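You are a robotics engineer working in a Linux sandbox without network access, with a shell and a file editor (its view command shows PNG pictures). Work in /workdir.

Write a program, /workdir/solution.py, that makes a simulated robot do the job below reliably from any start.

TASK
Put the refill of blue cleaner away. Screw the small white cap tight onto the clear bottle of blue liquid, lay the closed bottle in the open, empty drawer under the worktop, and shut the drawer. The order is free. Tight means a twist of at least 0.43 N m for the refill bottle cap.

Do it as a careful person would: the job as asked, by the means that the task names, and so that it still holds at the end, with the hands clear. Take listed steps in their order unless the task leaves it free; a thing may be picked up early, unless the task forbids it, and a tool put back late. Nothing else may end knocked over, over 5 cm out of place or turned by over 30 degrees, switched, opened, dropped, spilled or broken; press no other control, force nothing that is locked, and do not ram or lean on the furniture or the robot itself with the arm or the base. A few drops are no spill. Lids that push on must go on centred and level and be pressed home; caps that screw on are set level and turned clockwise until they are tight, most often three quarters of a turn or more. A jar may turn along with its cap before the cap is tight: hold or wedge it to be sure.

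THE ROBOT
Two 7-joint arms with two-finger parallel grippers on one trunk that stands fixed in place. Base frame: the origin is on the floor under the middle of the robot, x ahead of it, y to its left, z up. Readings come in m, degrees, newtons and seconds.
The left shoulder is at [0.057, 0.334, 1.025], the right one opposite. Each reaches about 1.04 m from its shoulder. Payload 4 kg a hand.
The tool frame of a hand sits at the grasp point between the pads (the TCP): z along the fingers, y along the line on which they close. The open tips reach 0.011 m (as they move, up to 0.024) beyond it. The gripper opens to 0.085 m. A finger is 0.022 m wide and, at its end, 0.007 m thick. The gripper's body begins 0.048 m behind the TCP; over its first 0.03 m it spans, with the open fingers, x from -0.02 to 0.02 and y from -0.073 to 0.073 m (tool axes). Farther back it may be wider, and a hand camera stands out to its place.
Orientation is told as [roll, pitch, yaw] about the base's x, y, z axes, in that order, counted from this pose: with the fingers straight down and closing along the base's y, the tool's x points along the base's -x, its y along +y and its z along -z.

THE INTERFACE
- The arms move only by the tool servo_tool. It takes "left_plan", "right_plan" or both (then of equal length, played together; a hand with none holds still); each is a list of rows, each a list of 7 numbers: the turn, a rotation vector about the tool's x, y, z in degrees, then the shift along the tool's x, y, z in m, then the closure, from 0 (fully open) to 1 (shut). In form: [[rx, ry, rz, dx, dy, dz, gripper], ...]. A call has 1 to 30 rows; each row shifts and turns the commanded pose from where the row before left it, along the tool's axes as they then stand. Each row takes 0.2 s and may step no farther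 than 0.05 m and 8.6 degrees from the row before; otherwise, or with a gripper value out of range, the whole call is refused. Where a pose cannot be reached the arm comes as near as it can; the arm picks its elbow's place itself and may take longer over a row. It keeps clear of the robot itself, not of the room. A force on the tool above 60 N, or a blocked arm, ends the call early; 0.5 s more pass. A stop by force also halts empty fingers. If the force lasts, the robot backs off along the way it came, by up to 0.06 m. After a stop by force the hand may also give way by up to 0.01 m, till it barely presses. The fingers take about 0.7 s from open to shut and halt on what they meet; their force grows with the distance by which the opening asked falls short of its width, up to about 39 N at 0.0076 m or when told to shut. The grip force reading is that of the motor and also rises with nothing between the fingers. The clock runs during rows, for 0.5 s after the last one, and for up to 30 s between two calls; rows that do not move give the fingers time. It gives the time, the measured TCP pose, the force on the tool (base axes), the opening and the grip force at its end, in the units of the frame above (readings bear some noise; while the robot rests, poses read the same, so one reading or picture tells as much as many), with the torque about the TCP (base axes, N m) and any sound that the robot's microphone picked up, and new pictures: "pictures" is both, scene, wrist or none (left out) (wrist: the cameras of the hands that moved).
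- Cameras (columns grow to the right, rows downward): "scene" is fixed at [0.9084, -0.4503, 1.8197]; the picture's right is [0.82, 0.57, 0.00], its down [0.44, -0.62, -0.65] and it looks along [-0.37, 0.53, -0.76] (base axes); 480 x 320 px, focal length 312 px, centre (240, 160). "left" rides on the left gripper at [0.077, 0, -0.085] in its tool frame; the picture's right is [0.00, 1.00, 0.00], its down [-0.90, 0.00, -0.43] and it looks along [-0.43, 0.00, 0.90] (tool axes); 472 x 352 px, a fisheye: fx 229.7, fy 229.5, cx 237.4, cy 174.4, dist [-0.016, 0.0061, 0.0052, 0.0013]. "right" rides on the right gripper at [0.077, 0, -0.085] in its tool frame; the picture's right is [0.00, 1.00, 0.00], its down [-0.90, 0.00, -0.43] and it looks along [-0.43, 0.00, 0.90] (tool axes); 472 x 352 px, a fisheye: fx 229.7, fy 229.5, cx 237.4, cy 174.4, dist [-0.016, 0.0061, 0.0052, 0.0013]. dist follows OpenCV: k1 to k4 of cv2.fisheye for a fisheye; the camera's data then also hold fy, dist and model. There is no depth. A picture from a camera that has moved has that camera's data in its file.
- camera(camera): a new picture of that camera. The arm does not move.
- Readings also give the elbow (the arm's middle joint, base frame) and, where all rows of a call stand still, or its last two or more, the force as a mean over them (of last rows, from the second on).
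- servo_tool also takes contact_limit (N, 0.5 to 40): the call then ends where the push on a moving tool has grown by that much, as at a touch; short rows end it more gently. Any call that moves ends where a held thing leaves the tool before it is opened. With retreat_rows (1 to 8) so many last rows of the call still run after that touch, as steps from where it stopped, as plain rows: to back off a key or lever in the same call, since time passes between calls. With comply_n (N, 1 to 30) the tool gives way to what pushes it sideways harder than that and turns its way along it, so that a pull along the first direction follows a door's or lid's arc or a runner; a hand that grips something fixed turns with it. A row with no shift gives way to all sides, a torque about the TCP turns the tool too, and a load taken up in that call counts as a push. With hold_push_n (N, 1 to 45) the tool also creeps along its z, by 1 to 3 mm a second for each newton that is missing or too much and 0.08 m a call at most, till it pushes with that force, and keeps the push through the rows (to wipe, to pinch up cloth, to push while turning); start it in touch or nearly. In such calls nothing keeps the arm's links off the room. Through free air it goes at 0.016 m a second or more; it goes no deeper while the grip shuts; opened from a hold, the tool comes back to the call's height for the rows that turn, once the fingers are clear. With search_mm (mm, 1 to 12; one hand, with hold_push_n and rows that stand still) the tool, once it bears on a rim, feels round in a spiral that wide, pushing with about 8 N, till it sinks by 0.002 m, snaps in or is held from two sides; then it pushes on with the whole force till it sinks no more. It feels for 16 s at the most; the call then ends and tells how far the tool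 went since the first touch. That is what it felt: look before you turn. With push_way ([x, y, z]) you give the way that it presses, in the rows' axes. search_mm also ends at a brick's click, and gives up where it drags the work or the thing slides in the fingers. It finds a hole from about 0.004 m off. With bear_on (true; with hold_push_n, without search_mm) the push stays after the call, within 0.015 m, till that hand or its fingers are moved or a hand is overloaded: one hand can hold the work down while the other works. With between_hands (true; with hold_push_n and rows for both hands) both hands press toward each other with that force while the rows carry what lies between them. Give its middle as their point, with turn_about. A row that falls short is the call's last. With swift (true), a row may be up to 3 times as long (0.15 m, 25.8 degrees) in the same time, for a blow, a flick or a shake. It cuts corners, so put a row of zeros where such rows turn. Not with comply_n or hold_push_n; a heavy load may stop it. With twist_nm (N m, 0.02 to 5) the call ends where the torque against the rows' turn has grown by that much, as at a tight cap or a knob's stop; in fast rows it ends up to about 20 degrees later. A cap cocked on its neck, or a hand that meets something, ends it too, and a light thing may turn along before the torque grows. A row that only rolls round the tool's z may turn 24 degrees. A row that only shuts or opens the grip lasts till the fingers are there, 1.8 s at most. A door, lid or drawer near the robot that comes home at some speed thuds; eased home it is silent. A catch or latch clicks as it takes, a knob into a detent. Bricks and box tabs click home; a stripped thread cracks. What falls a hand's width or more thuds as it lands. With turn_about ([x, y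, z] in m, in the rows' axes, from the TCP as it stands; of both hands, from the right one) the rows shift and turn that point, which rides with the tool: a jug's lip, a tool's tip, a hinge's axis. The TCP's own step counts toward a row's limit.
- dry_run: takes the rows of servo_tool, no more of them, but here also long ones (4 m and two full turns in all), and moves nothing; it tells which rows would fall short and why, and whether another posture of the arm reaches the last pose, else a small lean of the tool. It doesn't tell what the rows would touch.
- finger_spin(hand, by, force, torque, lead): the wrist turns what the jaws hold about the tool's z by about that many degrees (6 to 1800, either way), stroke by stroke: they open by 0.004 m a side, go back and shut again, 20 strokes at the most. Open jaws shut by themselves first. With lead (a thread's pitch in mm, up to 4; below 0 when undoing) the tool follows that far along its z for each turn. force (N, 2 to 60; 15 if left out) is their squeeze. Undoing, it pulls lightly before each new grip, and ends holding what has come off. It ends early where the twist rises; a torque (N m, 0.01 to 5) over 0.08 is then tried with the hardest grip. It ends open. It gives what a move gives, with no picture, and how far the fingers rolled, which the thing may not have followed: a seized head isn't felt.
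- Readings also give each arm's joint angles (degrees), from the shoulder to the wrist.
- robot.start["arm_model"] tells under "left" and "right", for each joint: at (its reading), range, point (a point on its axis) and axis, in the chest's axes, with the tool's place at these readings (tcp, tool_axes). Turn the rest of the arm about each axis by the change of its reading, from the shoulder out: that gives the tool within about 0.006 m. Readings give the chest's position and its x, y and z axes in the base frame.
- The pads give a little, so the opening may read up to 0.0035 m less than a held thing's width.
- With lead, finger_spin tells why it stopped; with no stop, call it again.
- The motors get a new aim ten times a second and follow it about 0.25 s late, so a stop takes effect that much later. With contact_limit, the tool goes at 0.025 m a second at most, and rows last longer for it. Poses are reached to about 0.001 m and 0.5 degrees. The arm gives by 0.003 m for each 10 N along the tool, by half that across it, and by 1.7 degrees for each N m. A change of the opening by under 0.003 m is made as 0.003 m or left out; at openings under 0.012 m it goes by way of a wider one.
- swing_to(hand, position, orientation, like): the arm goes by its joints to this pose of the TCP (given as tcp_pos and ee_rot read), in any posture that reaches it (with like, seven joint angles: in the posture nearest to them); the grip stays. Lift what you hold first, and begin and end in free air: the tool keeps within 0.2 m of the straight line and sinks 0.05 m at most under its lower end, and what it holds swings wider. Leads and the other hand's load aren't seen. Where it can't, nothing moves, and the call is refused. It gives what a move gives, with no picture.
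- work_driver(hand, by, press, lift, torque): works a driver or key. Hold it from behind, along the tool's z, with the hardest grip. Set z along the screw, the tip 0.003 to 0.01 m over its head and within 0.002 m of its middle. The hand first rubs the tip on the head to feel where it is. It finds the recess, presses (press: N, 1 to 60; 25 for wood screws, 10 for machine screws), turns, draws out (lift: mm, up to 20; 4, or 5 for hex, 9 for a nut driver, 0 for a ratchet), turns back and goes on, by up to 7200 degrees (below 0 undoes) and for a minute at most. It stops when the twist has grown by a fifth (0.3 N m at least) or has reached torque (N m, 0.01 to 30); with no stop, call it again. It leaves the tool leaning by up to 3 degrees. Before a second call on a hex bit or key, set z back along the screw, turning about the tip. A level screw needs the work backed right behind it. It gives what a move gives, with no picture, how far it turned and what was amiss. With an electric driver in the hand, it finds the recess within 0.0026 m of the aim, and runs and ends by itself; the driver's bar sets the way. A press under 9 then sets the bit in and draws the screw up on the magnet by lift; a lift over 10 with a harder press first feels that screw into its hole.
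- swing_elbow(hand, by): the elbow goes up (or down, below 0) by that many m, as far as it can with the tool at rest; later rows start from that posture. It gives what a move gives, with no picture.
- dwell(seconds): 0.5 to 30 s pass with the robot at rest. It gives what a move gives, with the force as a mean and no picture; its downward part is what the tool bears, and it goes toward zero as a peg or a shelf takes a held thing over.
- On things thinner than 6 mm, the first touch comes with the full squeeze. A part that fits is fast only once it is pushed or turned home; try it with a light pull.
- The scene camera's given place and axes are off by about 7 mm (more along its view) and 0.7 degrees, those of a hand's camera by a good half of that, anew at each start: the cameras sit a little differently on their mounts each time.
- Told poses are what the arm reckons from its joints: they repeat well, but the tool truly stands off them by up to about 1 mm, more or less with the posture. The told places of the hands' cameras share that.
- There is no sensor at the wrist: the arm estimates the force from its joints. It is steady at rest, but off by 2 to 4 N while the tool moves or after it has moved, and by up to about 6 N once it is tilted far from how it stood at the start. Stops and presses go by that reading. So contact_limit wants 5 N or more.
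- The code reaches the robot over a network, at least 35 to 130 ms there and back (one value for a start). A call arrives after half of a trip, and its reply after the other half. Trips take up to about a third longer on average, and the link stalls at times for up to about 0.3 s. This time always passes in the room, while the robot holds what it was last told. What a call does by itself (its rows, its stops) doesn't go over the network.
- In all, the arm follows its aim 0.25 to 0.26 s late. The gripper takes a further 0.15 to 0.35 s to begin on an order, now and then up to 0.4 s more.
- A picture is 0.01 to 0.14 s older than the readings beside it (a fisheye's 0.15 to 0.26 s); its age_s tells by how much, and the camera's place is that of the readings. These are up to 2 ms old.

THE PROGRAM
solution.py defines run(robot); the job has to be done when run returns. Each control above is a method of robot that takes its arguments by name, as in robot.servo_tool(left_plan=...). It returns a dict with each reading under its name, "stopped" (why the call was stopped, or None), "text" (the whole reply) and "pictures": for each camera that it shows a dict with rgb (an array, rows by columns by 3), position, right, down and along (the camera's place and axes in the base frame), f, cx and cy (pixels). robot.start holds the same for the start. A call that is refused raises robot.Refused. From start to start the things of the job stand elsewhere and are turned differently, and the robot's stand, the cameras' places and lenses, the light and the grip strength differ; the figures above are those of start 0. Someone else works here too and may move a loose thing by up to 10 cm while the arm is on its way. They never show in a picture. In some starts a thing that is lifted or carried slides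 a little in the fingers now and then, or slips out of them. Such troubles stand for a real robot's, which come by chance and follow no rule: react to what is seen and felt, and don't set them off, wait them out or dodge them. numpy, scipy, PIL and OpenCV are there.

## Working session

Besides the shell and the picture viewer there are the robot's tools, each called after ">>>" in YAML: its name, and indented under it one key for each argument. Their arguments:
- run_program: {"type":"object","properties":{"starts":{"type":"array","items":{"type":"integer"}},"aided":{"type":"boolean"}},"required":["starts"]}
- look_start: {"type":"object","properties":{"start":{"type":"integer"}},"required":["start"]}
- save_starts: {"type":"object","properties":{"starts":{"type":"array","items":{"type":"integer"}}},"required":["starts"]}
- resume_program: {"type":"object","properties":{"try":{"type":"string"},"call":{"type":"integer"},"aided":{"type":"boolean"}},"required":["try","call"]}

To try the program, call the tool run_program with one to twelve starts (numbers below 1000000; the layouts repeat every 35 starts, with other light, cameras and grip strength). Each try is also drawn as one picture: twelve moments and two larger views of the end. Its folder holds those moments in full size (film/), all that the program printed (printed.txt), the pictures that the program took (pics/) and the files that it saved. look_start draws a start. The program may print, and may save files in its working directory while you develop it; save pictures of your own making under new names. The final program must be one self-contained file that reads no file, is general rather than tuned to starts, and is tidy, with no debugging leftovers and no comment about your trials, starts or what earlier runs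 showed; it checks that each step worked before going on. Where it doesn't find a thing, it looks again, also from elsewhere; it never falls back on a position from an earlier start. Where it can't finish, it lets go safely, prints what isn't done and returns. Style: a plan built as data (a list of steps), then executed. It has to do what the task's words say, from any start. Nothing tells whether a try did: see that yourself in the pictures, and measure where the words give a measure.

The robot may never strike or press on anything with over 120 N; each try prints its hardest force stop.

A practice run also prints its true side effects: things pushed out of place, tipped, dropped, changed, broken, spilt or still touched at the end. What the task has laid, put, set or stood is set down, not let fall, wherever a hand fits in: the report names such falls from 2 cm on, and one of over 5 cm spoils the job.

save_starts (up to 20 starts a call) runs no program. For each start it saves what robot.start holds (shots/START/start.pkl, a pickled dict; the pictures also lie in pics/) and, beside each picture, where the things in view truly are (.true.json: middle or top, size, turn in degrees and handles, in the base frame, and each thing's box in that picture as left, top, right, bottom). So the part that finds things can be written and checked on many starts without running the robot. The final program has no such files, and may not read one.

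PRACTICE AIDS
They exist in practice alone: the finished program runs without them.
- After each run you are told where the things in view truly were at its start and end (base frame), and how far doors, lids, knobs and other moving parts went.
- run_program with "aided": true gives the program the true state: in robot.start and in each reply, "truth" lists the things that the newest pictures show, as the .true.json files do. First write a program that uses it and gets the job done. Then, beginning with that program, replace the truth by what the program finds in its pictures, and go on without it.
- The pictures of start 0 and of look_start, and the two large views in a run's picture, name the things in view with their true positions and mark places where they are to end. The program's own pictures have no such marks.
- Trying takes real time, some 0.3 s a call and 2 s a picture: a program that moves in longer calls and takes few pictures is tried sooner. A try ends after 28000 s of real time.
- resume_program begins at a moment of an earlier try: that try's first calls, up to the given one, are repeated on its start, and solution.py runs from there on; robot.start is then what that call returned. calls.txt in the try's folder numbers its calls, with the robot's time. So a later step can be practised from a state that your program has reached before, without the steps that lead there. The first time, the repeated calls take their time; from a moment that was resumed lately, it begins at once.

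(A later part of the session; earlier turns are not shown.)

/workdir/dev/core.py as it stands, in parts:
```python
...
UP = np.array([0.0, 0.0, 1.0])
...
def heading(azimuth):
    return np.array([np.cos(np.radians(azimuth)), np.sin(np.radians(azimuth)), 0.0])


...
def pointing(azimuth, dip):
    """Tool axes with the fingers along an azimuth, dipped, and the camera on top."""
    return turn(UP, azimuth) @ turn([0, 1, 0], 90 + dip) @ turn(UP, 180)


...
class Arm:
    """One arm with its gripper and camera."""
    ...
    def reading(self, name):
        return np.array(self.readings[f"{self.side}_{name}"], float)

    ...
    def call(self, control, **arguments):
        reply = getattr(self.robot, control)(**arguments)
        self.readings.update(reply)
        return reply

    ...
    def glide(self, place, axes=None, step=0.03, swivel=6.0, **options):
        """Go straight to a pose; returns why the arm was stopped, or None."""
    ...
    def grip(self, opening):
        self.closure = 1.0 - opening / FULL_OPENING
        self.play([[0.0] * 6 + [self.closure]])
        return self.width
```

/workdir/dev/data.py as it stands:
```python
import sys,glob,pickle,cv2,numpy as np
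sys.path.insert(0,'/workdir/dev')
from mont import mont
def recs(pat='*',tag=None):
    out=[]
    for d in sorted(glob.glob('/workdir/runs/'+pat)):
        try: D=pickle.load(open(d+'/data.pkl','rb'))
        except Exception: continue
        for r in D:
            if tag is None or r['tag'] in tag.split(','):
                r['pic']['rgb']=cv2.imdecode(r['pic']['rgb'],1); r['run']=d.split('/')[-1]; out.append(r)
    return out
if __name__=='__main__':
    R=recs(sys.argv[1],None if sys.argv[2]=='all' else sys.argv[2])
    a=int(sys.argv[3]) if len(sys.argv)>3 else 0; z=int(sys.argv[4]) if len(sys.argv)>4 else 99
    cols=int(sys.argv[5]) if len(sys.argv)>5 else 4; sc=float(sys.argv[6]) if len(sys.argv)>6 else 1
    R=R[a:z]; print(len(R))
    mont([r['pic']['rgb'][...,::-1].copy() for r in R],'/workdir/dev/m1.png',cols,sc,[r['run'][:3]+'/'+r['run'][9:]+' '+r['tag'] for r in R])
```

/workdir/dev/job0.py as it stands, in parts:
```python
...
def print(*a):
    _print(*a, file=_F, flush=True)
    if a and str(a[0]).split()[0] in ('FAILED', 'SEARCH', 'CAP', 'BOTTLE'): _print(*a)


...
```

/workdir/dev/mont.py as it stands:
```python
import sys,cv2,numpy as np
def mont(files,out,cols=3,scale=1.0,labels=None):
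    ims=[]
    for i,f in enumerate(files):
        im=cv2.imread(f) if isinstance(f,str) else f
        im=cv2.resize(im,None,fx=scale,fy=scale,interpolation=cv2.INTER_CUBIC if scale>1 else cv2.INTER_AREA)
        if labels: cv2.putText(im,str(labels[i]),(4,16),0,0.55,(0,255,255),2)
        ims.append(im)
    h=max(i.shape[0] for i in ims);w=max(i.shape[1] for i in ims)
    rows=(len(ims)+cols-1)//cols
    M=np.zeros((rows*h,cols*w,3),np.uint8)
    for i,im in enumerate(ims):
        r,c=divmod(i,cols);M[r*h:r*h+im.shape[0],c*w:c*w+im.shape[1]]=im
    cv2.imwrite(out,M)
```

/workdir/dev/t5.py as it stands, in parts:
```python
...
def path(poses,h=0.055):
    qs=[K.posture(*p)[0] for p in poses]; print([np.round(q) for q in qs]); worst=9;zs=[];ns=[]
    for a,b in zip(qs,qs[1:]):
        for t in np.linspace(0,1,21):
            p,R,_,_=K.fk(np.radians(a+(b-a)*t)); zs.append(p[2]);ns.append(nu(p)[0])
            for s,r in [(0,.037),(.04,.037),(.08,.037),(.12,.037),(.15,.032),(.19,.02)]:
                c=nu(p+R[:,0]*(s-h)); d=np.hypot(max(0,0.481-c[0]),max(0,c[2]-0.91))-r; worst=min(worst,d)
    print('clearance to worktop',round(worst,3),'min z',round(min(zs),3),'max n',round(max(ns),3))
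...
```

>>> run_program:
  starts: [2,3,4,5,6,7,8,9,11,12,13,17]
  aided: true

```text
start 2: the program ran to its end; ended at 176 s after 76 calls; force stops 0; side effects: none; picture: runs/012_start2/film.png
truly, at the start (base frame, m): refill bottle middle [0.761, 0.047, 1.006], turned 83.0 degrees; second sink unit drawer inside top [0.669, -0.045, 0.622], turned -45.0 degrees; second sink unit drawer middle [0.623, -0.091, 0.643], slid to 0.4 (shut 0.0, open 0.475); tea mug middle [0.501, 0.458, 0.957], turned -125.0 degrees; refill bottle cap middle [0.682, 0.194, 0.918], turned 45.0 degrees
truly, at the end (base frame, m): refill bottle middle [0.882, 0.178, 0.658], turned 135.0 degrees; second sink unit drawer middle [0.906, 0.191, 0.643], slid to -0.0 (shut 0.0, open 0.475); tea mug middle [0.501, 0.458, 0.957], turned -125.0 degrees; soap pump middle [0.578, 0.621, 1.045], slid to -0.0 (shut 0.0, open 0.013); nail brush middle [0.787, 0.37, 0.927], turned 25.0 degrees
truly, parts that move: second sink unit drawer slides from 0 (shut) to 475 (open) mm: 400 at the start, -0 to 400 on the way, -0 at the end; top sink unit drawer slides from 0 (shut) to 475 (open) mm: 0 at the start, 0 to 0 on the way, 0 at the end; soap pump slides from 0 (shut) to 13 (open) mm: -0 at the start, -0 to -0 on the way, -0 at the end; third sink unit drawer slides from 0 (shut) to 475 (open) mm: 0 at the start, 0 to 0 on the way, 0 at the end

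start 3: the program ran to its end; ended at 179 s after 76 calls; force stops 0; side effects: none; picture: runs/012_start3/film.png
truly, at the start (base frame, m): refill bottle middle [0.759, 0.259, 1.006], turned -29.0 degrees; second sink unit drawer inside top [0.704, -0.081, 0.622], turned -45.0 degrees; second sink unit drawer middle [0.658, -0.127, 0.643], slid to 0.4 (shut 0.0, open 0.475); tea mug middle [0.536, 0.423, 0.957], turned -125.0 degrees; refill bottle cap middle [0.637, 0.24, 0.918], turned 45.0 degrees
truly, at the end (base frame, m): refill bottle middle [0.923, 0.15, 0.658], turned -44.0 degrees; second sink unit drawer middle [0.941, 0.156, 0.643], slid to -0.0 (shut 0.0, open 0.475); tea mug middle [0.536, 0.423, 0.957], turned -125.0 degrees; soap pump middle [0.613, 0.586, 1.045], slid to -0.0 (shut 0.0, open 0.013); nail brush middle [0.742, 0.415, 0.927], turned 25.0 degrees
truly, parts that move: second sink unit drawer slides from 0 (shut) to 475 (open) mm: 400 at the start, -0 to 400 on the way, -0 at the end; soap pump slides from 0 (shut) to 13 (open) mm: -0 at the start, -0 to -0 on the way, -0 at the end; top sink unit drawer slides from 0 (shut) to 475 (open) mm: 0 at the start, 0 to 0 on the way, 0 at the end; third sink unit drawer slides from 0 (shut) to 475 (open) mm: 0 at the start, 0 to 0 on the way, 0 at the end

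start 4: the program ran to its end; ended at 45 s after 28 calls; force stops 0; side effects: refill bottle is still touched; refill bottle/cap is still touched; picture: runs/012_start4/film.png
truly, at the start (base frame, m): refill bottle middle [0.974, -0.041, 1.006], turned 122.0 degrees; second sink unit drawer inside top [0.669, -0.116, 0.622], turned -45.0 degrees; second sink unit drawer middle [0.623, -0.162, 0.643], slid to 0.4 (shut 0.0, open 0.475); tea mug middle [0.501, 0.387, 0.957], turned -125.0 degrees
truly, at the end (base frame, m): refill bottle middle [0.976, -0.041, 1.007], turned 121.0 degrees; second sink unit drawer inside top [0.669, -0.116, 0.622], turned -45.0 degrees; second sink unit drawer middle [0.623, -0.162, 0.643], slid to 0.4 (shut 0.0, open 0.475); refill bottle cap middle [0.477, 0.19, 1.163], turned 45.0 degrees; washing up bowl middle [1.103, 0.167, 0.985], turned -45.0 degrees; top sink unit drawer middle [0.906, 0.121, 0.788], slid to 0.0 (shut 0.0, open 0.475); tea mug middle [0.501, 0.387, 0.957], turned -125.0 degrees; nail brush middle [0.792, 0.294, 0.927], turned 25.0 degrees; soap pump middle [0.578, 0.551, 1.045], slid to -0.0 (shut 0.0, open 0.013)
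truly, parts that move: second sink unit drawer slides from 0 (shut) to 475 (open) mm: 400 at the start, 400 to 400 on the way, 400 at the end; soap pump slides from 0 (shut) to 13 (open) mm: -0 at the start, -0 to -0 on the way, -0 at the end; top sink unit drawer slides from 0 (shut) to 475 (open) mm: 0 at the start, 0 to 0 on the way, 0 at the end
FAILED the right hand did not get there (out of reach)

start 5: the program ran to its end; ended at 183 s after 76 calls; force stops 0; side effects: none; picture: runs/012_start5/film.png
truly, at the start (base frame, m): refill bottle middle [0.757, 0.068, 1.006], turned -1.0 degrees; second sink unit drawer inside top [0.669, -0.116, 0.622], turned -45.0 degrees; second sink unit drawer middle [0.623, -0.162, 0.643], slid to 0.4 (shut 0.0, open 0.475); tea mug middle [0.501, 0.387, 0.957], turned -125.0 degrees; refill bottle cap middle [0.672, 0.134, 0.918], turned 45.0 degrees
truly, at the end (base frame, m): refill bottle middle [0.889, 0.115, 0.658], turned -45.0 degrees; second sink unit drawer middle [0.906, 0.121, 0.643], slid to -0.0 (shut 0.0, open 0.475); tea mug middle [0.501, 0.387, 0.957], turned -125.0 degrees; soap pump middle [0.578, 0.551, 1.045], slid to -0.0 (shut 0.0, open 0.013); nail brush middle [0.776, 0.31, 0.927], turned 25.0 degrees
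truly, parts that move: second sink unit drawer slides from 0 (shut) to 475 (open) mm: 400 at the start, -0 to 400 on the way, -0 at the end; soap pump slides from 0 (shut) to 13 (open) mm: -0 at the start, -0 to -0 on the way, -0 at the end; top sink unit drawer slides from 0 (shut) to 475 (open) mm: 0 at the start, 0 to 0 on the way, 0 at the end; third sink unit drawer slides from 0 (shut) to 475 (open) mm: 0 at the start, 0 to 0 on the way, 0 at the end

start 6: the program ran to its end; ended at 172 s after 76 calls; force stops 0; side effects: none; picture: runs/012_start6/film.png
truly, at the start (base frame, m): refill bottle middle [0.686, 0.151, 1.006], turned 140.0 degrees; second sink unit drawer inside top [0.704, -0.081, 0.622], turned -45.0 degrees; second sink unit drawer middle [0.658, -0.127, 0.643], slid to 0.4 (shut 0.0, open 0.475); tea mug middle [0.536, 0.423, 0.957], turned -125.0 degrees; refill bottle cap middle [0.632, 0.245, 0.918], turned 45.0 degrees
truly, at the end (base frame, m): refill bottle middle [0.923, 0.148, 0.658], turned 135.0 degrees; second sink unit drawer middle [0.941, 0.156, 0.643], slid to -0.0 (shut 0.0, open 0.475); tea mug middle [0.536, 0.423, 0.957], turned -125.0 degrees; soap pump middle [0.613, 0.586, 1.045], slid to -0.0 (shut 0.0, open 0.013); nail brush middle [0.737, 0.42, 0.927], turned 25.0 degrees
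truly, parts that move: second sink unit drawer slides from 0 (shut) to 475 (open) mm: 400 at the start, -0 to 400 on the way, -0 at the end; soap pump slides from 0 (shut) to 13 (open) mm: -0 at the start, -0 to -0 on the way, -0 at the end; top sink unit drawer slides from 0 (shut) to 475 (open) mm: 0 at the start, 0 to 0 on the way, 0 at the end; third sink unit drawer slides from 0 (shut) to 475 (open) mm: 0 at the start, 0 to 0 on the way, 0 at the end

start 7: the program ran to its end; ended at 175 s after 76 calls; force stops 0; side effects: none; picture: runs/012_start7/film.png
truly, at the start (base frame, m): refill bottle middle [0.699, 0.234, 1.006], turned -51.0 degrees; second sink unit drawer inside top [0.634, -0.081, 0.622], turned -45.0 degrees; second sink unit drawer middle [0.588, -0.127, 0.643], slid to 0.4 (shut 0.0, open 0.475); soap pump middle [0.543, 0.586, 1.045], slid to -0.0 (shut 0.0, open 0.013); tap spout middle [0.46, 0.884, 1.182], turned to 0.0 degrees (shut 0.0, open 60.0); tea mug middle [0.465, 0.423, 0.957], turned -125.0 degrees
truly, at the end (base frame, m): refill bottle middle [0.864, 0.138, 0.658], turned -46.0 degrees; second sink unit drawer middle [0.87, 0.156, 0.643], slid to -0.0 (shut 0.0, open 0.475); tea mug middle [0.465, 0.423, 0.957], turned -125.0 degrees; soap pump middle [0.543, 0.586, 1.045], slid to -0.0 (shut 0.0, open 0.013); nail brush middle [0.744, 0.342, 0.927], turned 25.0 degrees
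truly, parts that move: second sink unit drawer slides from 0 (shut) to 475 (open) mm: 400 at the start, -0 to 400 on the way, -0 at the end; soap pump slides from 0 (shut) to 13 (open) mm: -0 at the start, -0 to -0 on the way, -0 at the end; tap spout turns from 0 (shut) to 60 (open) degrees: 0 at the start, 0 to 0 on the way, 0 at the end; top sink unit drawer slides from 0 (shut) to 475 (open) mm: 0 at the start, 0 to 0 on the way, 0 at the end; third sink unit drawer slides from 0 (shut) to 475 (open) mm: 0 at the start, 0 to 0 on the way, 0 at the end

start 8: the program ran to its end; ended at 172 s after 76 calls; force stops 0; side effects: none; picture: runs/012_start8/film.png
truly, at the start (base frame, m): refill bottle middle [0.813, -0.031, 1.006], turned -157.0 degrees; second sink unit drawer inside top [0.669, -0.116, 0.622], turned -45.0 degrees; second sink unit drawer middle [0.623, -0.162, 0.643], slid to 0.4 (shut 0.0, open 0.475); refill bottle cap middle [0.596, 0.143, 0.918], turned 45.0 degrees; tea mug middle [0.501, 0.387, 0.957], turned -125.0 degrees
truly, at the end (base frame, m): refill bottle middle [0.894, 0.099, 0.658], turned -47.0 degrees; second sink unit drawer middle [0.906, 0.121, 0.643], slid to -0.0 (shut 0.0, open 0.475); tea mug middle [0.501, 0.387, 0.957], turned -125.0 degrees; soap pump middle [0.578, 0.551, 1.045], slid to -0.0 (shut 0.0, open 0.013); nail brush middle [0.701, 0.319, 0.927], turned 25.0 degrees
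truly, parts that move: second sink unit drawer slides from 0 (shut) to 475 (open) mm: 400 at the start, -0 to 400 on the way, -0 at the end; soap pump slides from 0 (shut) to 13 (open) mm: -0 at the start, -0 to -0 on the way, -0 at the end; top sink unit drawer slides from 0 (shut) to 475 (open) mm: 0 at the start, 0 to 0 on the way, 0 at the end; third sink unit drawer slides from 0 (shut) to 475 (open) mm: 0 at the start, 0 to 0 on the way, 0 at the end

start 9: the program ran to its end; ended at 179 s after 76 calls; force stops 0; side effects: none; picture: runs/012_start9/film.png
truly, at the start (base frame, m): refill bottle middle [0.914, -0.075, 1.006], turned -88.0 degrees; second sink unit drawer inside top [0.74, -0.116, 0.622], turned -45.0 degrees; second sink unit drawer middle [0.694, -0.162, 0.643], slid to 0.4 (shut 0.0, open 0.475)
truly, at the end (base frame, m): refill bottle middle [0.959, 0.116, 0.658], turned -45.0 degrees; second sink unit drawer middle [0.976, 0.121, 0.643], slid to -0.0 (shut 0.0, open 0.475); tea mug middle [0.571, 0.387, 0.957], turned -125.0 degrees; soap pump middle [0.649, 0.551, 1.045], slid to -0.0 (shut 0.0, open 0.013)
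truly, parts that move: second sink unit drawer slides from 0 (shut) to 475 (open) mm: 400 at the start, -0 to 400 on the way, -0 at the end; top sink unit drawer slides from 0 (shut) to 475 (open) mm: 0 at the start, 0 to 0 on the way, 0 at the end; soap pump slides from 0 (shut) to 13 (open) mm: -0 at the start, -0 to -0 on the way, -0 at the end

start 11: the program ran to its end; ended at 170 s after 76 calls; force stops 0; side effects: none; picture: runs/012_start11/film.png
truly, at the start (base frame, m): refill bottle middle [0.713, 0.02, 1.006], turned 31.0 degrees; second sink unit drawer inside top [0.634, -0.081, 0.622], turned -45.0 degrees; second sink unit drawer middle [0.588, -0.127, 0.643], slid to 0.4 (shut 0.0, open 0.475); refill bottle cap middle [0.564, 0.182, 0.918], turned 45.0 degrees; tea mug middle [0.465, 0.423, 0.957], turned -125.0 degrees
truly, at the end (base frame, m): refill bottle middle [0.862, 0.136, 0.658], turned 133.0 degrees; second sink unit drawer middle [0.87, 0.156, 0.643], slid to -0.0 (shut 0.0, open 0.475); tea mug middle [0.465, 0.423, 0.957], turned -125.0 degrees; soap pump middle [0.543, 0.586, 1.045], slid to -0.0 (shut 0.0, open 0.013); nail brush middle [0.668, 0.357, 0.927], turned 25.0 degrees
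truly, parts that move: second sink unit drawer slides from 0 (shut) to 475 (open) mm: 400 at the start, -0 to 400 on the way, -0 at the end; soap pump slides from 0 (shut) to 13 (open) mm: -0 at the start, -0 to -0 on the way, -0 at the end; top sink unit drawer slides from 0 (shut) to 475 (open) mm: 0 at the start, 0 to 0 on the way, 0 at the end; third sink unit drawer slides from 0 (shut) to 475 (open) mm: 0 at the start, 0 to 0 on the way, 0 at the end

start 12: the program ran to its end; ended at 172 s after 76 calls; force stops 0; side effects: none; picture: runs/012_start12/film.png
truly, at the start (base frame, m): refill bottle middle [0.684, 0.083, 1.006], turned -147.0 degrees; second sink unit drawer inside top [0.634, -0.081, 0.622], turned -45.0 degrees; second sink unit drawer middle [0.588, -0.127, 0.643], slid to 0.4 (shut 0.0, open 0.475); refill bottle cap middle [0.539, 0.157, 0.918], turned 45.0 degrees; tea mug middle [0.465, 0.423, 0.957], turned -125.0 degrees
truly, at the end (base frame, m): refill bottle middle [0.86, 0.135, 0.658], turned -46.0 degrees; second sink unit drawer middle [0.87, 0.156, 0.643], slid to -0.0 (shut 0.0, open 0.475); tea mug middle [0.465, 0.423, 0.957], turned -125.0 degrees; soap pump middle [0.543, 0.586, 1.045], slid to -0.0 (shut 0.0, open 0.013); nail brush middle [0.644, 0.332, 0.927], turned 25.0 degrees
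truly, parts that move: second sink unit drawer slides from 0 (shut) to 475 (open) mm: 400 at the start, -0 to 400 on the way, -0 at the end; soap pump slides from 0 (shut) to 13 (open) mm: -0 at the start, -0 to -0 on the way, -0 at the end; top sink unit drawer slides from 0 (shut) to 475 (open) mm: 0 at the start, 0 to 0 on the way, 0 at the end; third sink unit drawer slides from 0 (shut) to 475 (open) mm: 0 at the start, 0 to 0 on the way, 0 at the end

start 13: the program ran to its end; ended at 172 s after 76 calls; force stops 0; side effects: none; picture: runs/012_start13/film.png
truly, at the start (base frame, m): refill bottle middle [0.53, 0.221, 1.006], turned 5.0 degrees; second sink unit drawer inside top [0.669, -0.116, 0.622], turned -45.0 degrees; second sink unit drawer middle [0.623, -0.162, 0.643], slid to 0.4 (shut 0.0, open 0.475); refill bottle cap middle [0.586, 0.133, 0.918], turned 45.0 degrees; tea mug middle [0.501, 0.387, 0.957], turned -125.0 degrees
truly, at the end (base frame, m): refill bottle middle [0.899, 0.104, 0.658], turned -46.0 degrees; second sink unit drawer middle [0.906, 0.121, 0.643], slid to -0.0 (shut 0.0, open 0.475); tea mug middle [0.501, 0.387, 0.957], turned -125.0 degrees; soap pump middle [0.578, 0.551, 1.045], slid to -0.0 (shut 0.0, open 0.013); nail brush middle [0.69, 0.308, 0.927], turned 25.0 degrees
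truly, parts that move: second sink unit drawer slides from 0 (shut) to 475 (open) mm: 400 at the start, -0 to 400 on the way, -0 at the end; soap pump slides from 0 (shut) to 13 (open) mm: -0 at the start, -0 to -0 on the way, -0 at the end; top sink unit drawer slides from 0 (shut) to 475 (open) mm: 0 at the start, 0 to 0 on the way, 0 at the end; third sink unit drawer slides from 0 (shut) to 475 (open) mm: 0 at the start, 0 to 0 on the way, 0 at the end

start 17: the program ran to its end; ended at 47 s after 28 calls; force stops 0; side effects: refill bottle is still touched; refill bottle/cap is still touched; picture: runs/012_start17/film.png
truly, at the start (base frame, m): refill bottle middle [0.992, 0.053, 1.006], turned -154.0 degrees; second sink unit drawer inside top [0.74, -0.116, 0.622], turned -45.0 degrees; second sink unit drawer middle [0.694, -0.162, 0.643], slid to 0.4 (shut 0.0, open 0.475); tea mug middle [0.571, 0.387, 0.957], turned -125.0 degrees
truly, at the end (base frame, m): refill bottle middle [0.995, 0.054, 1.007], turned -155.0 degrees; second sink unit drawer inside top [0.74, -0.116, 0.622], turned -45.0 degrees; second sink unit drawer middle [0.694, -0.162, 0.643], slid to 0.4 (shut 0.0, open 0.475); refill bottle cap middle [0.492, 0.249, 1.162], turned 45.0 degrees; top sink unit drawer middle [0.976, 0.121, 0.788], slid to 0.0 (shut 0.0, open 0.475); washing up bowl middle [1.144, 0.253, 0.985], turned -45.0 degrees; tea mug middle [0.571, 0.387, 0.957], turned -125.0 degrees; soap pump middle [0.649, 0.551, 1.045], slid to -0.0 (shut 0.0, open 0.013); nail brush middle [0.833, 0.38, 0.927], turned 25.0 degrees
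truly, parts that move: second sink unit drawer slides from 0 (shut) to 475 (open) mm: 400 at the start, 400 to 400 on the way, 400 at the end; soap pump slides from 0 (shut) to 13 (open) mm: -0 at the start, -0 to -0 on the way, -0 at the end; top sink unit drawer slides from 0 (shut) to 475 (open) mm: 0 at the start, 0 to 0 on the way, 0 at the end
FAILED the right hand did not get there (out of reach)
```

```bash
cd /workdir; tail -9 runs/012_start4/details.txt | cut -c1-250; tail -6 runs/012_start4/calls.txt | cut -c1-400; python - <<'E'
import glob,re
for d in sorted(glob.glob('/workdir/runs/012*')):
    L=open(d+'/details.txt').read().split('\n')
    out=[]
    for l in L:
        m=re.match(r'\s*[\d.]+ (\w+) \| cap (\[.*?\]) rel (\[.*?\]) tilt (\d+).*\| bot (\[.*?\]) rel (\[.*?\]) tilt (\d+)',l)
        if not m: continue
        t=m[1]; c=lambda s:','.join(s.strip('[]').replace('.','').split())
        if t in('cap_gripped','cap_lifted','cap_wait2','cap_over','seated'): out.append(f'{t[4:8]}:{c(m[3])}/{m[4]}')
        if t in('bottle_gripped','bottle_carried','neck_open','neck','capped','low_gripped','over_drawer','tipped','above_floor','on_floor'): out.append(f'B{t[-5:]}:{c(m[6])}/{m[7]}')
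    print(d[-8:],' '.join(out)); print('    ',[l[:150] for l in L if l.startswith(('yaw',"{'st",'pull'))])
E
```

```text
  37.1 stage3 | cap [0.477, 0.189, 1.163] rel [ 0. -1. 17.] tilt 0 | bot [0.974, -0.041, 1.006] rel [-44. -11. 369.] tilt 0
  39.3 bottle_140 | cap [0.477, 0.189, 1.163] rel [ 0. -0. 17.] tilt 0 | bot [0.974, -0.041, 1.006] rel [-12.  -1. 140.] tilt 0
  40.4 bottle_80 | cap [0.477, 0.19, 1.163] rel [-0.  0. 17.] tilt 0 | bot [0.974, -0.041, 1.006] rel [-10.   0.  80.] tilt 0
width 0.0612
  44.2 bottle_gripped | cap [0.477, 0.19, 1.163] rel [-0.  0. 17.] tilt 0 | bot [0.976, -0.041, 1.006] rel [-12.   0.  -1.] tilt 0
FAILED the right hand did not get there (out of reach)
  45.3 fail | cap [0.477, 0.19, 1.163] rel [-0.  0. 17.] tilt 0 | bot [0.976, -0.042, 1.007] rel [-12.   1.  -1.] tilt 1
  45.3 fail | cap [0.477, 0.19, 1.163] rel [-0.  0. 17.] tilt 0 | bot [0.976, -0.042, 1.007] rel [-12.   1.  -1.] tilt 1
  45.3 fail | cap [0.477, 0.19, 1.163] rel [-0.  0. 17.] tilt 0 | bot [0.976, -0.041, 1.007] rel [-12.   0.  -1.] tilt 1
23 42.2 s servo_tool
24 44.2 s servo_tool
25 45.3 s servo_tool
26 45.4 s camera
27 45.4 s camera
28 45.5 s camera
_start11 grip:1,-0,18/0 lift:1,-0,17/0 Bipped:-11,-0,-0/0 Brried:-15,1,-1/2 B_open:-11,0,-3/0 Bneck:-11,-0,-1/0 wait:1,-0,17/0 over:1,-1,18/0 ed:1,0,17/0 Bapped:-12,0,-0/0 Bipped:29,-0,1/0 Brawer:26,0,0/1 Bipped:26,-1,-0/69 Bfloor:25,-0,4/87 Bfloor:25,0,4/90
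     ['yaw 225 0.05500000000000001 radial 0.525214170124912 gap 0.22010224896624753', "{'stopped': 'the twist at the wrist rose to the torque asked for', 'time_s': 103.8, 'fingers rolled': 336.0, 'strokes': 4} [0.6011 0.1935 1.1159] [ 13", 'pull [ 0.5 -2.4  0.9] [ 0.4 -2.1 -6. ] 0.0387 [0.6017 0.1937 1.1172]']
_start12 grip:1,-0,17/0 lift:0,-1,17/0 Bipped:-12,-1,-1/0 Brried:-20,-1,1/8 B_open:-10,1,-3/0 Bneck:-12,-0,-1/0 wait:0,-0,17/0 over:0,-0,16/0 ed:0,-1,17/0 Bapped:-12,-1,-0/0 Bipped:28,-1,0/0 Brawer:22,-0,-1/4 Bipped:21,-1,-1/66 Bfloor:22,-1,-1/86 Bfloor:23,-1,-1/90
     ['yaw 225 0.05500000000000001 radial 0.509251639270803 gap 0.1627912774076056', "{'stopped': 'the twist at the wrist rose to the torque asked for', 'time_s': 104.0, 'fingers rolled': 336.0, 'strokes': 4} [0.6096 0.2052 1.1167] [ 12", 'pull [ 1.5 -0.8  0.8] [ 0.8 -0.6 -6.2] 0.0387 [0.6102 0.2055 1.118 ]']
_start13 grip:-0,-0,17/0 lift:-0,-0,17/0 Bipped:-13,-0,-1/0 Brried:-13,-1,-2/0 B_open:-11,0,-3/0 Bneck:-11,-1,-1/0 wait:1,0,17/0 over:1,-0,17/0 ed:-0,0,16/0 Bapped:-11,-0,-2/0 Bipped:27,0,1/0 Brawer:26,0,1/0 Bipped:27,-1,1/70 Bfloor:28,-0,1/90 Bfloor:27,-0,1/90
     ['yaw 265 0.02463746069883721 radial 0.5614272089060165 gap 0.10430723848324235', "{'stopped': 'the twist at the wrist rose to the torque asked for', 'time_s': 104.0, 'fingers rolled': 350.0, 'strokes': 4} [0.5961 0.1894 1.1164] [ 15", 'pull [ 1.9 -3.1  1. ] [ 1.4 -3.2 -5.5] 0.0384 [0.5961 0.19   1.1177]']
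_start17 grip:0,1,17/0 lift:0,1,17/18 Bipped:-14,-0,-0/0
     ['yaw 225 0.05500000000000001 radial 0.6795891921594986 gap 0.30463092423455634']
2_start2 grip:-1,1,17/0 lift:-2,1,17/10 Bipped:-12,0,-1/0 Brried:-12,1,-1/0 B_open:-10,0,-3/0 Bneck:-11,1,-0/0 wait:0,-0,18/0 over:-0,-0,17/0 ed:0,1,17/0 Bapped:-11,0,-0/0 Bipped:27,0,1/0 Brawer:17,0,-3/12 Bipped:17,1,-3/58 Bfloor:17,1,-3/78 Bfloor:19,1,-2/90
     ['yaw 225 0.05500000000000001 radial 0.6366061960898591 gap 0.16688319268278637', "{'stopped': 'the twist at the wrist rose to the torque asked for', 'time_s': 106.7, 'fingers rolled': 351.0, 'strokes': 4} [0.6096 0.2468 1.115 ] [  8", 'pull [-2.1 -0.1  0.9] [-1.8 -0.5 -5.9] 0.0389 [0.6096 0.2468 1.1163]']
2_start3 grip:0,-0,17/0 lift:0,-0,17/2 Bipped:-11,-1,-1/0 Brried:-11,-1,-1/0 B_open:-11,0,-2/0 Bneck:-11,-1,-2/0 wait:-0,-0,18/0 over:-0,-0,17/0 ed:1,-0,17/0 Bapped:-11,-0,-2/0 Bipped:27,-0,-0/0 Brawer:27,-0,0/0 Bipped:27,-0,1/70 Bfloor:28,-0,1/90 Bfloor:28,-0,0/90
     ['yaw 225 0.0449706442843804 radial 0.5837122123958004 gap 0.12347064428438041', "{'stopped': 'the twist at the wrist rose to the torque asked for', 'time_s': 109.5, 'fingers rolled': 351.0, 'strokes': 4} [0.6087 0.2482 1.1168] [  7", 'pull [ 0.2  2.4 -0.4] [-0.2  2.6 -5.9] 0.0388 [0.6089 0.2487 1.1178]']
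2_start4 grip:-0,0,17/0 lift:-0,-0,16/14 Bipped:-12,0,-1/0
     ['yaw 225 0.05500000000000001 radial 0.6615796046584267 gap 0.3285863661200811']
2_start5 grip:-1,-0,17/0 lift:-0,-0,17/12 Bipped:-11,-0,-2/0 Brried:-11,-0,-1/1 B_open:-11,0,-3/0 Bneck:-12,0,-1/0 wait:-1,-0,16/0 over:-0,-0,17/0 ed:-1,0,16/0 Bapped:-12,0,-3/0 Bipped:28,-1,-1/0 Brawer:28,0,-1/0 Bipped:28,-0,-1/70 Bfloor:28,1,-1/90 Bfloor:27,-0,-1/90
     ['yaw 180 0.027650588614834846 radial 0.6425531234847436 gap 0.1076150547089021', "{'stopped': 'the twist at the wrist rose to the torque asked for', 'time_s': 116.4, 'fingers rolled': 351.0, 'strokes': 5} [0.597  0.1897 1.1154] [ 20", 'pull [0.8 0.6 0.5] [ 1.3  1.6 -7.5] 0.0388 [0.5969 0.1899 1.1169]']
2_start6 grip:-1,1,18/0 lift:-1,1,18/2 Bipped:-11,1,-2/0 Brried:-11,1,-1/0 B_open:-12,0,-3/0 Bneck:-13,0,-1/0 wait:-0,0,17/0 over:-0,0,17/0 ed:-1,1,18/0 Bapped:-13,0,-1/0 Bipped:28,0,0/0 Brawer:28,0,0/0 Bipped:27,1,1/70 Bfloor:27,1,0/90 Bfloor:27,0,-0/90
     ['yaw 155 0.02661674257956959 radial 0.5780015045828167 gap 0.10840664186294124', "{'stopped': 'the twist at the wrist rose to the torque asked for', 'time_s': 101.8, 'fingers rolled': 348.0, 'strokes': 4} [0.6102 0.2465 1.1152] [  5", 'pull [ 0.   1.4 -2.9] [-0.4  0.9 -9.5] 0.0389 [0.6102 0.2468 1.1168]']
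2_start7 grip:1,0,17/0 lift:1,1,15/4 Bipped:-12,-1,-3/0 Brried:-12,-1,-3/0 B_open:-11,0,-3/0 Bneck:-12,-1,-1/0 wait:1,0,14/0 over:1,-0,14/0 ed:0,0,14/0 Bapped:-12,-0,-2/0 Bipped:28,-0,-2/0 Brawer:28,-0,-2/0 Bipped:26,-1,-2/66 Bfloor:26,-1,-3/86 Bfloor:26,0,-2/90
     ['yaw 225 0.011438868127189545 radial 0.6013705141591165 gap 0.08993886812718956', "{'stopped': 'the twist at the wrist rose to the torque asked for', 'time_s': 107.6, 'fingers rolled': 336.0, 'strokes': 4} [0.5945 0.1893 1.1159] [ 14", 'pull [ 0.7 -1.8  1.7] [ 0.9 -1.9 -4.7] 0.0388 [0.5949 0.1892 1.1172]']
2_start8 grip:-0,0,17/0 lift:-1,-0,16/0 Bipped:-11,0,-1/0 Brried:-11,-1,-1/0 B_open:-11,1,-3/0 Bneck:-11,-0,-1/0 wait:-0,-1,17/0 over:-0,-0,17/0 ed:-0,-0,16/0 Bapped:-11,-0,-1/0 Bipped:28,-1,1/0 Brawer:21,0,-1/5 Bipped:20,0,-2/65 Bfloor:21,-0,-1/85 Bfloor:21,0,-1/90
     ['yaw 225 0.05500000000000001 radial 0.5676835383380427 gap 0.2781456453011623', "{'stopped': 'the twist at the wrist rose to the torque asked for', 'time_s': 105.3, 'fingers rolled': 336.0, 'strokes': 4} [0.5958 0.1899 1.1157] [ 13", 'pull [ 0.  -0.3  1.2] [-0.6 -0.8 -6.4] 0.0387 [0.5961 0.1901 1.1174]']
2_start9 grip:1,0,18/0 lift:2,0,18/16 Bipped:-11,-0,-1/0 Brried:-11,-1,-1/0 B_open:-12,0,-3/0 Bneck:-12,-0,-2/0 wait:1,1,18/8 over:2,-0,18/8 ed:1,0,18/6 Bapped:-12,-1,-5/0 Bipped:28,-1,-2/0 Brawer:28,-0,-3/0 Bipped:28,-1,-4/70 Bfloor:29,-0,-4/90 Bfloor:29,-1,-3/90
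     ['yaw 225 0.05500000000000001 radial 0.7281042283217424 gap 0.2495696295625732', "{'stopped': 'the twist at the wrist rose to the torque asked for', 'time_s': 111.4, 'fingers rolled': 352.0, 'strokes': 4} [0.607  0.2475 1.1157] [  6", 'pull [0.7 1.2 0. ] [ 1.1  1.  -7.1] 0.0389 [0.6069 0.2475 1.1171]']
```

```bash
cd /workdir; cat > dev/x1.py <<'E'

def run(robot):
    rd=robot.dwell(seconds=0.5)
    R=Arm.__new__(Arm); R.robot=robot; R.side='right'; R.readings=dict(rd); R.closure=1.
    print(R.place,R.reading('joint angles'),R.reading('ft_force'))
    print(robot.dry_run(right_plan=[[0,0,0,0.02,0,0,1]])['text'])
    R.glide(R.place+0.02*UP,step=0.01); print(R.readings['text'][:900])
    R.call('dwell',seconds=1); print(R.place,R.reading('ft_force'))
    R.glide(R.place+0.02*UP,step=0.01); print(R.place,R.reading('joint angles'),R.reading('ft_force'))
    R.glide(R.place+0.02*UP,step=0.01); print(R.place,R.reading('joint angles'),R.reading('ft_force'))
E
cat dev/core.py dev/x1.py > solution.py
```

```text
(no output)
```

>>> resume_program:
  try: "012_start4"
  call: 24

```text
start 4: the program ran to its end; ended at 51 s after 6 calls; force stops 0; side effects: refill bottle is still touched; refill bottle/cap is still touched; picture: runs/013_start4/film.png
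truly, at the start (base frame, m): refill bottle middle [0.974, -0.041, 1.006], turned 122.0 degrees; second sink unit drawer inside top [0.669, -0.116, 0.622], turned -45.0 degrees; second sink unit drawer middle [0.623, -0.162, 0.643], slid to 0.4 (shut 0.0, open 0.475); tea mug middle [0.501, 0.387, 0.957], turned -125.0 degrees
truly, at the end (base frame, m): refill bottle middle [0.975, -0.042, 1.008], turned 121.0 degrees; second sink unit drawer inside top [0.669, -0.116, 0.622], turned -45.0 degrees; second sink unit drawer middle [0.623, -0.162, 0.643], slid to 0.4 (shut 0.0, open 0.475); refill bottle cap middle [0.477, 0.19, 1.163], turned 45.0 degrees; washing up bowl middle [1.103, 0.167, 0.985], turned -45.0 degrees; top sink unit drawer middle [0.906, 0.121, 0.788], slid to 0.0 (shut 0.0, open 0.475); tea mug middle [0.501, 0.387, 0.957], turned -125.0 degrees; nail brush middle [0.792, 0.294, 0.927], turned 25.0 degrees; soap pump middle [0.578, 0.551, 1.045], slid to -0.0 (shut 0.0, open 0.013)
truly, parts that move: second sink unit drawer slides from 0 (shut) to 475 (open) mm: 400 at the start, 400 to 400 on the way, 400 at the end; soap pump slides from 0 (shut) to 13 (open) mm: -0 at the start, -0 to -0 on the way, -0 at the end; top sink unit drawer slides from 0 (shut) to 475 (open) mm: 0 at the start, 0 to 0 on the way, 0 at the end
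[ 0.9768 -0.0402  1.0179] [ 17.3  67.    0.2  55.6   1.2 -32.5  -0.9] [-2.  -2.4  4.6]
every row is in reach
time_s: 46.4
left_tcp_pos: [0.4772, 0.1896, 1.18]
left_ee_rot: [0.2, 0.2, 45.0]
left_ft_force: [1.2, -0.9, -0.2]
left_torque: [0.15, 0.26, -0.03]
left_width: 0.0389
left_finger_force: 24.2
left_joint angles: [17.2, 18.6, -1.9, 59.3, 0.5, 102.3, 116.1]
left_elbow: [0.1903, 0.2961, 1.4241]
right_tcp_pos: [0.9768, -0.0405, 1.0184]
right_ee_rot: [11.0, 88.7, -151.1]
right_ft_force: [-0.2, -3.6, -2.1]
right_torque: [-0.43, 0.47, 0.29]
right_width: 0.0612
right_finger_force: 22.6
right_joint angles: [17.3, 66.5, 0.1, 55.7, 1.2, -31.0, -0.9]
right_elbow: [0.4299, -0.2199, 1.193]
right joints allow a turn about the tool's z of: [340.0, -350.0]
chest position: [0.0, -0.0, 1.0248]
chest axes: [[1.0, 0.0, -0.0001], [0.0, 1.0, 0.0], [0.0001, 0.0, 1.0]]
[ 0.9769 -0.0405  1.0194] [ 0.  -3.7 -2.1]
[ 0.9769 -0.0407  1.0195] [ 17.2  65.9   0.   55.6   1.3 -29.2  -0.9] [-0.3 -3.  -4.8]
[ 0.9764 -0.041   1.0196] [ 17.2  65.4   0.   55.7   1.4 -27.7  -0.9] [-0.8 -3.1 -1.6]
```

```bash
cd /workdir; ls runs/013_start4 runs/013_start4/film; python dev/data.py '012_start[41]*' fail,bottle_80 0 20 4 1; python - <<'E'
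import sys;sys.path.insert(0,'/workdir/dev')
from data import *
r=recs('012_start4','fail')[0]
for k,v in r['T'].items(): print(v)
E
```

```text
runs/013_start4:
calls.txt
film
film.png
printed.txt
solution.py

runs/013_start4/film:
00_0s.png
01_8s.png
02_8s.png
03_18s.png
04_25s.png
05_31s.png
06_31s.png
07_37s.png
08_42s.png
09_48s.png
10_48s.png
11_51s.png
11
{'name': 'refill bottle', 'centre': [0.976, -0.042, 1.007], 'size': [0.074, 0.072, 0.192], 'yaw': 121.0, 'tilt': 1, 'foot_top_z': [0.91, 1.104]}
{'name': 'second sink unit drawer inside', 'top': [0.669, -0.116, 0.622], 'size': [0.36, 0.486], 'yaw': -45.0}
{'name': 'second sink unit drawer', 'centre': [0.623, -0.162, 0.643], 'handles': [[0.449, -0.336, 0.659]], 'moves': 'slides', 'axis': [-0.71, -0.71, 0.0], 'now': 0.4, 'shut_open': [0.0, 0.475]}
{'name': 'tea mug', 'centre': [0.501, 0.387, 0.957], 'size': [0.116, 0.078, 0.095], 'yaw': -125.0, 'tilt': 0, 'foot_top_z': [0.91, 1.005], 'handles': [[0.47, 0.343, 0.965]]}
{'name': 'refill bottle cap', 'centre': [0.477, 0.19, 1.163], 'size': [0.039, 0.039, 0.016], 'yaw': 45.0, 'tilt': 0, 'foot_top_z': [1.155, 1.171]}
{'name': 'nail brush', 'centre': [0.792, 0.294, 0.927], 'size': [0.095, 0.036, 0.034], 'yaw': 25.0, 'tilt': 0, 'foot_top_z': [0.91, 0.944]}
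{'name': 'soap pump', 'centre': [0.578, 0.551, 1.045], 'handles': [[0.6, 0.529, 1.056]], 'moves': 'slides', 'axis': [0.0, 0.0, -1.0], 'now': -0.0, 'shut_open': [0.0, 0.013]}
{'name': 'top sink unit drawer', 'centre': [0.906, 0.121, 0.788], 'handles': [[0.732, -0.053, 0.805]], 'moves': 'slides', 'axis': [-0.71, -0.71, 0.0], 'now': 0.0, 'shut_open': [0.0, 0.475]}
{'name': 'washing up bowl', 'centre': [1.103, 0.167, 0.985], 'size': [0.36, 0.32, 0.15], 'yaw': -45.0, 'tilt': 0, 'foot_top_z': [0.91, 1.06]}
{'name': 'funnel', 'centre': [0.883, 0.5, 0.972], 'size': [0.135, 0.115, 0.125], 'yaw': -45.0, 'tilt': 0, 'foot_top_z': [0.91, 1.035]}
```

View /workdir/runs/013_start4/film.png

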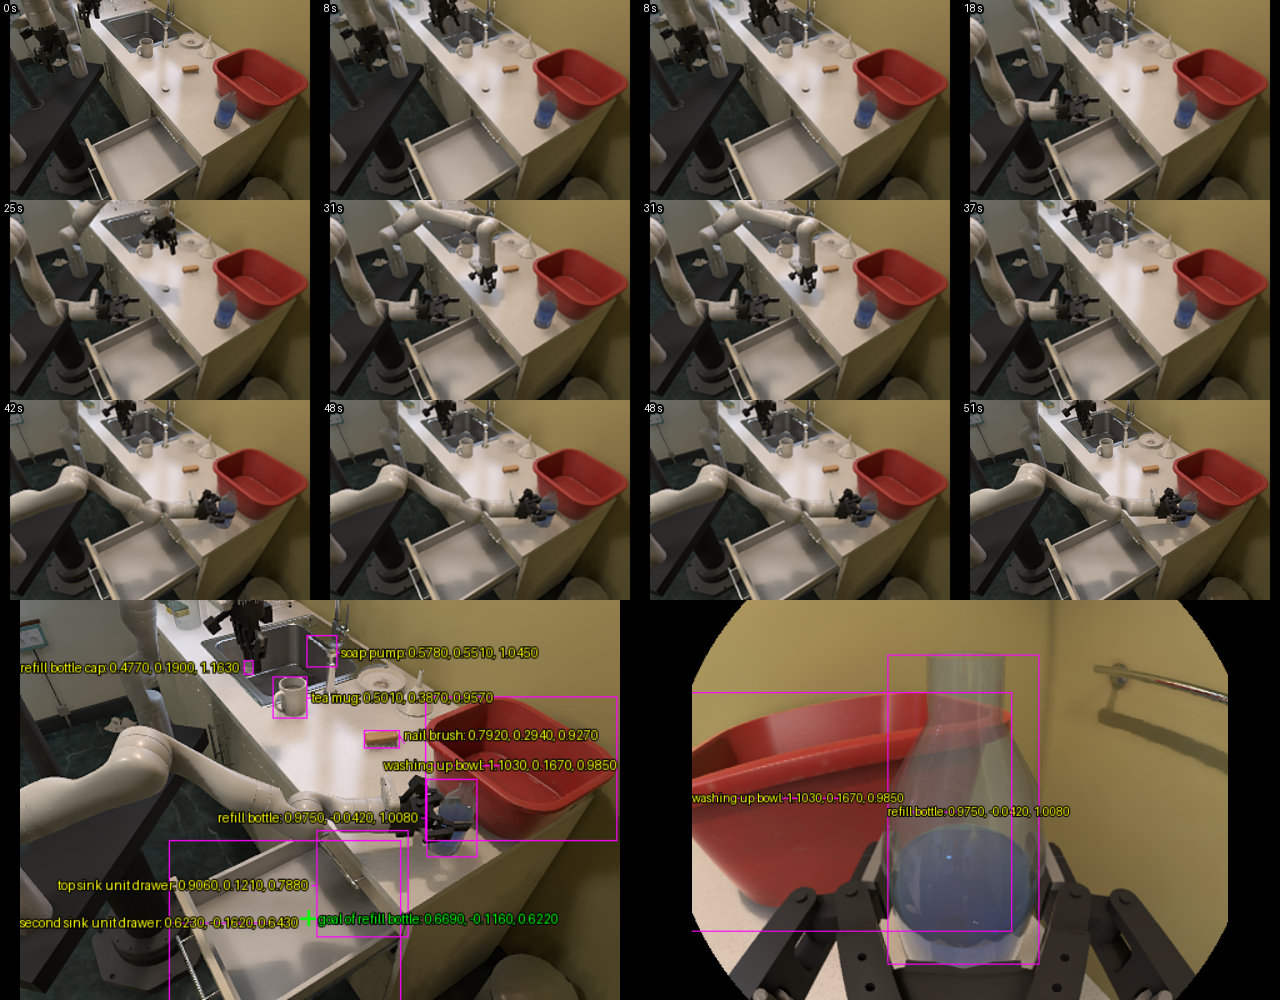

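```bash
cd /workdir; cat > dev/x1.py <<'E'

def run(robot):
    rd=robot.dwell(seconds=0.5)
    R=Arm.__new__(Arm); R.robot=robot; R.side='right'; R.readings=dict(rd); R.closure=1.
    def rep(t): print(t,R.readings['time_s'],R.place,R.reading('joint angles'),R.reading('ft_force'),R.reading('torque'),R.readings['stopped'])
    p=R.place; A=pointing(17.3,0); rep('0')
    R.grip(0.085); rep('open')
    R.glide(p+0.02*UP,A,step=0.01); rep('up empty')
    R.glide(p,A,step=0.01); rep('down empty')
    R.grip(0); rep('shut')
    R.glide(p+0.02*UP,A,step=0.002); rep('up slow')
    for i in range(3): R.call('dwell',seconds=2); rep('dwell')
    R.glide(p+0.02*UP,A,step=0.002); rep('up slow')
    for i in range(1,5):
        R.glide(p+0.02*UP-0.03*i*heading(17.3),A,step=0.01); rep('back')
E
cat dev/core.py dev/x1.py > solution.py
```

```text
(no output)
```

>>> resume_program:
  try: "012_start4"
  call: 24

```text
start 4: the program ran to its end; ended at 69 s after 14 calls; force stops 0; side effects: refill bottle is still touched; refill bottle/cap is still touched; picture: runs/014_start4/film.png
truly, at the start (base frame, m): refill bottle middle [0.974, -0.041, 1.006], turned 122.0 degrees; second sink unit drawer inside top [0.669, -0.116, 0.622], turned -45.0 degrees; second sink unit drawer middle [0.623, -0.162, 0.643], slid to 0.4 (shut 0.0, open 0.475); tea mug middle [0.501, 0.387, 0.957], turned -125.0 degrees
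truly, at the end (base frame, m): refill bottle middle [0.864, -0.077, 1.024], turned 121.0 degrees; second sink unit drawer inside top [0.669, -0.116, 0.622], turned -45.0 degrees; second sink unit drawer middle [0.623, -0.162, 0.643], slid to 0.4 (shut 0.0, open 0.475); refill bottle cap middle [0.477, 0.19, 1.163], turned 45.0 degrees; tea mug middle [0.501, 0.387, 0.957], turned -125.0 degrees; top sink unit drawer middle [0.906, 0.121, 0.788], slid to 0.0 (shut 0.0, open 0.475); washing up bowl middle [1.103, 0.167, 0.985], turned -45.0 degrees; nail brush middle [0.792, 0.294, 0.927], turned 25.0 degrees; soap pump middle [0.578, 0.551, 1.045], slid to -0.0 (shut 0.0, open 0.013)
truly, parts that move: second sink unit drawer slides from 0 (shut) to 475 (open) mm: 400 at the start, 400 to 400 on the way, 400 at the end; top sink unit drawer slides from 0 (shut) to 475 (open) mm: 0 at the start, 0 to 0 on the way, 0 at the end; soap pump slides from 0 (shut) to 13 (open) mm: -0 at the start, -0 to -0 on the way, -0 at the end
0 45.2 [ 0.9768 -0.0402  1.0179] [ 17.3  67.    0.2  55.6   1.2 -32.5  -0.9] [-2.  -2.4  4.6] [-0.44  0.47  0.01] None
open 46.6 [ 0.9765 -0.0403  1.0168] [ 17.3  67.1   0.2  55.7   1.2 -32.6  -0.9] [-1.  -3.6  1.8] [-0.31  0.37  0.24] None
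up empty 47.7 [ 0.9767 -0.0405  1.0376] [ 18.   65.5   0.9  55.7  -1.4 -31.5   0.2] [-0.6 -3.5  1. ] [-0.25  0.34  0.32] None
down empty 48.6 [ 0.9765 -0.0404  1.0182] [ 17.7  67.    0.4  55.7  -0.2 -32.6  -0.5] [ 0.1 -1.9  2.7] [-0.18  0.57  0.08] None
shut 50.3 [ 0.9765 -0.04    1.0191] [ 17.7  67.    0.5  55.7   0.  -32.5  -0.4] [ 0.  -3.1  1.9] [-0.15  0.21  0.3 ] None
up slow 52.8 [ 0.9775 -0.0405  1.0198] [ 17.6  66.5   0.5  55.4   0.1 -30.8  -0.4] [ 0.2 -1.7 -3. ] [-0.21  0.42  0.15] None
dwell 55.4 [ 0.9775 -0.0405  1.0203] [ 17.6  66.5   0.5  55.4   0.1 -30.8  -0.4] [ 0.3 -1.6 -3. ] [-0.21  0.42  0.13] None
dwell 57.9 [ 0.9775 -0.0403  1.0208] [ 17.6  66.4   0.5  55.4   0.1 -30.8  -0.4] [ 0.2 -1.5 -2.8] [-0.22  0.46  0.14] None
dwell 60.5 [ 0.9775 -0.0403  1.0212] [ 17.6  66.4   0.5  55.4   0.1 -30.8  -0.4] [ 0.1 -1.6 -3.1] [-0.2   0.42  0.12] None
up slow 63.3 [ 0.9765 -0.0404  1.0248] [ 17.9  66.    0.8  55.8  -0.8 -31.    0.1] [-0.8 -2.7 -2.4] [-0.29  0.49 -0.03] stopped in row 9 (right hand): the arm was blocked; the commanded pose is now the measured one
back 65.4 [ 0.9481 -0.0485  1.0381] [ 18.   61.3   0.6  65.2  -0.9 -36.3   0.3] [-1.8 -3.5 -0.9] [-0.41  0.62  0.33] None
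back 66.7 [ 0.9194 -0.059   1.0372] [ 17.7  58.3   0.2  73.7  -0.7 -42.2   0.1] [ 0.1 -3.2 -1.9] [-0.34  0.41  0.17] None
back 67.9 [ 0.8911 -0.0661  1.0392] [ 17.5  55.    0.   81.2   0.  -46.2   0.2] [ 0.3 -3.  -1.7] [-0.24  0.43  0.2 ] None
back 69.3 [ 0.8625 -0.0766  1.0373] [ 17.3  52.5  -0.2  88.4   0.2 -50.9   0.2] [-1.3 -1.6 -3.2] [-0.23  0.24  0.  ] None
```

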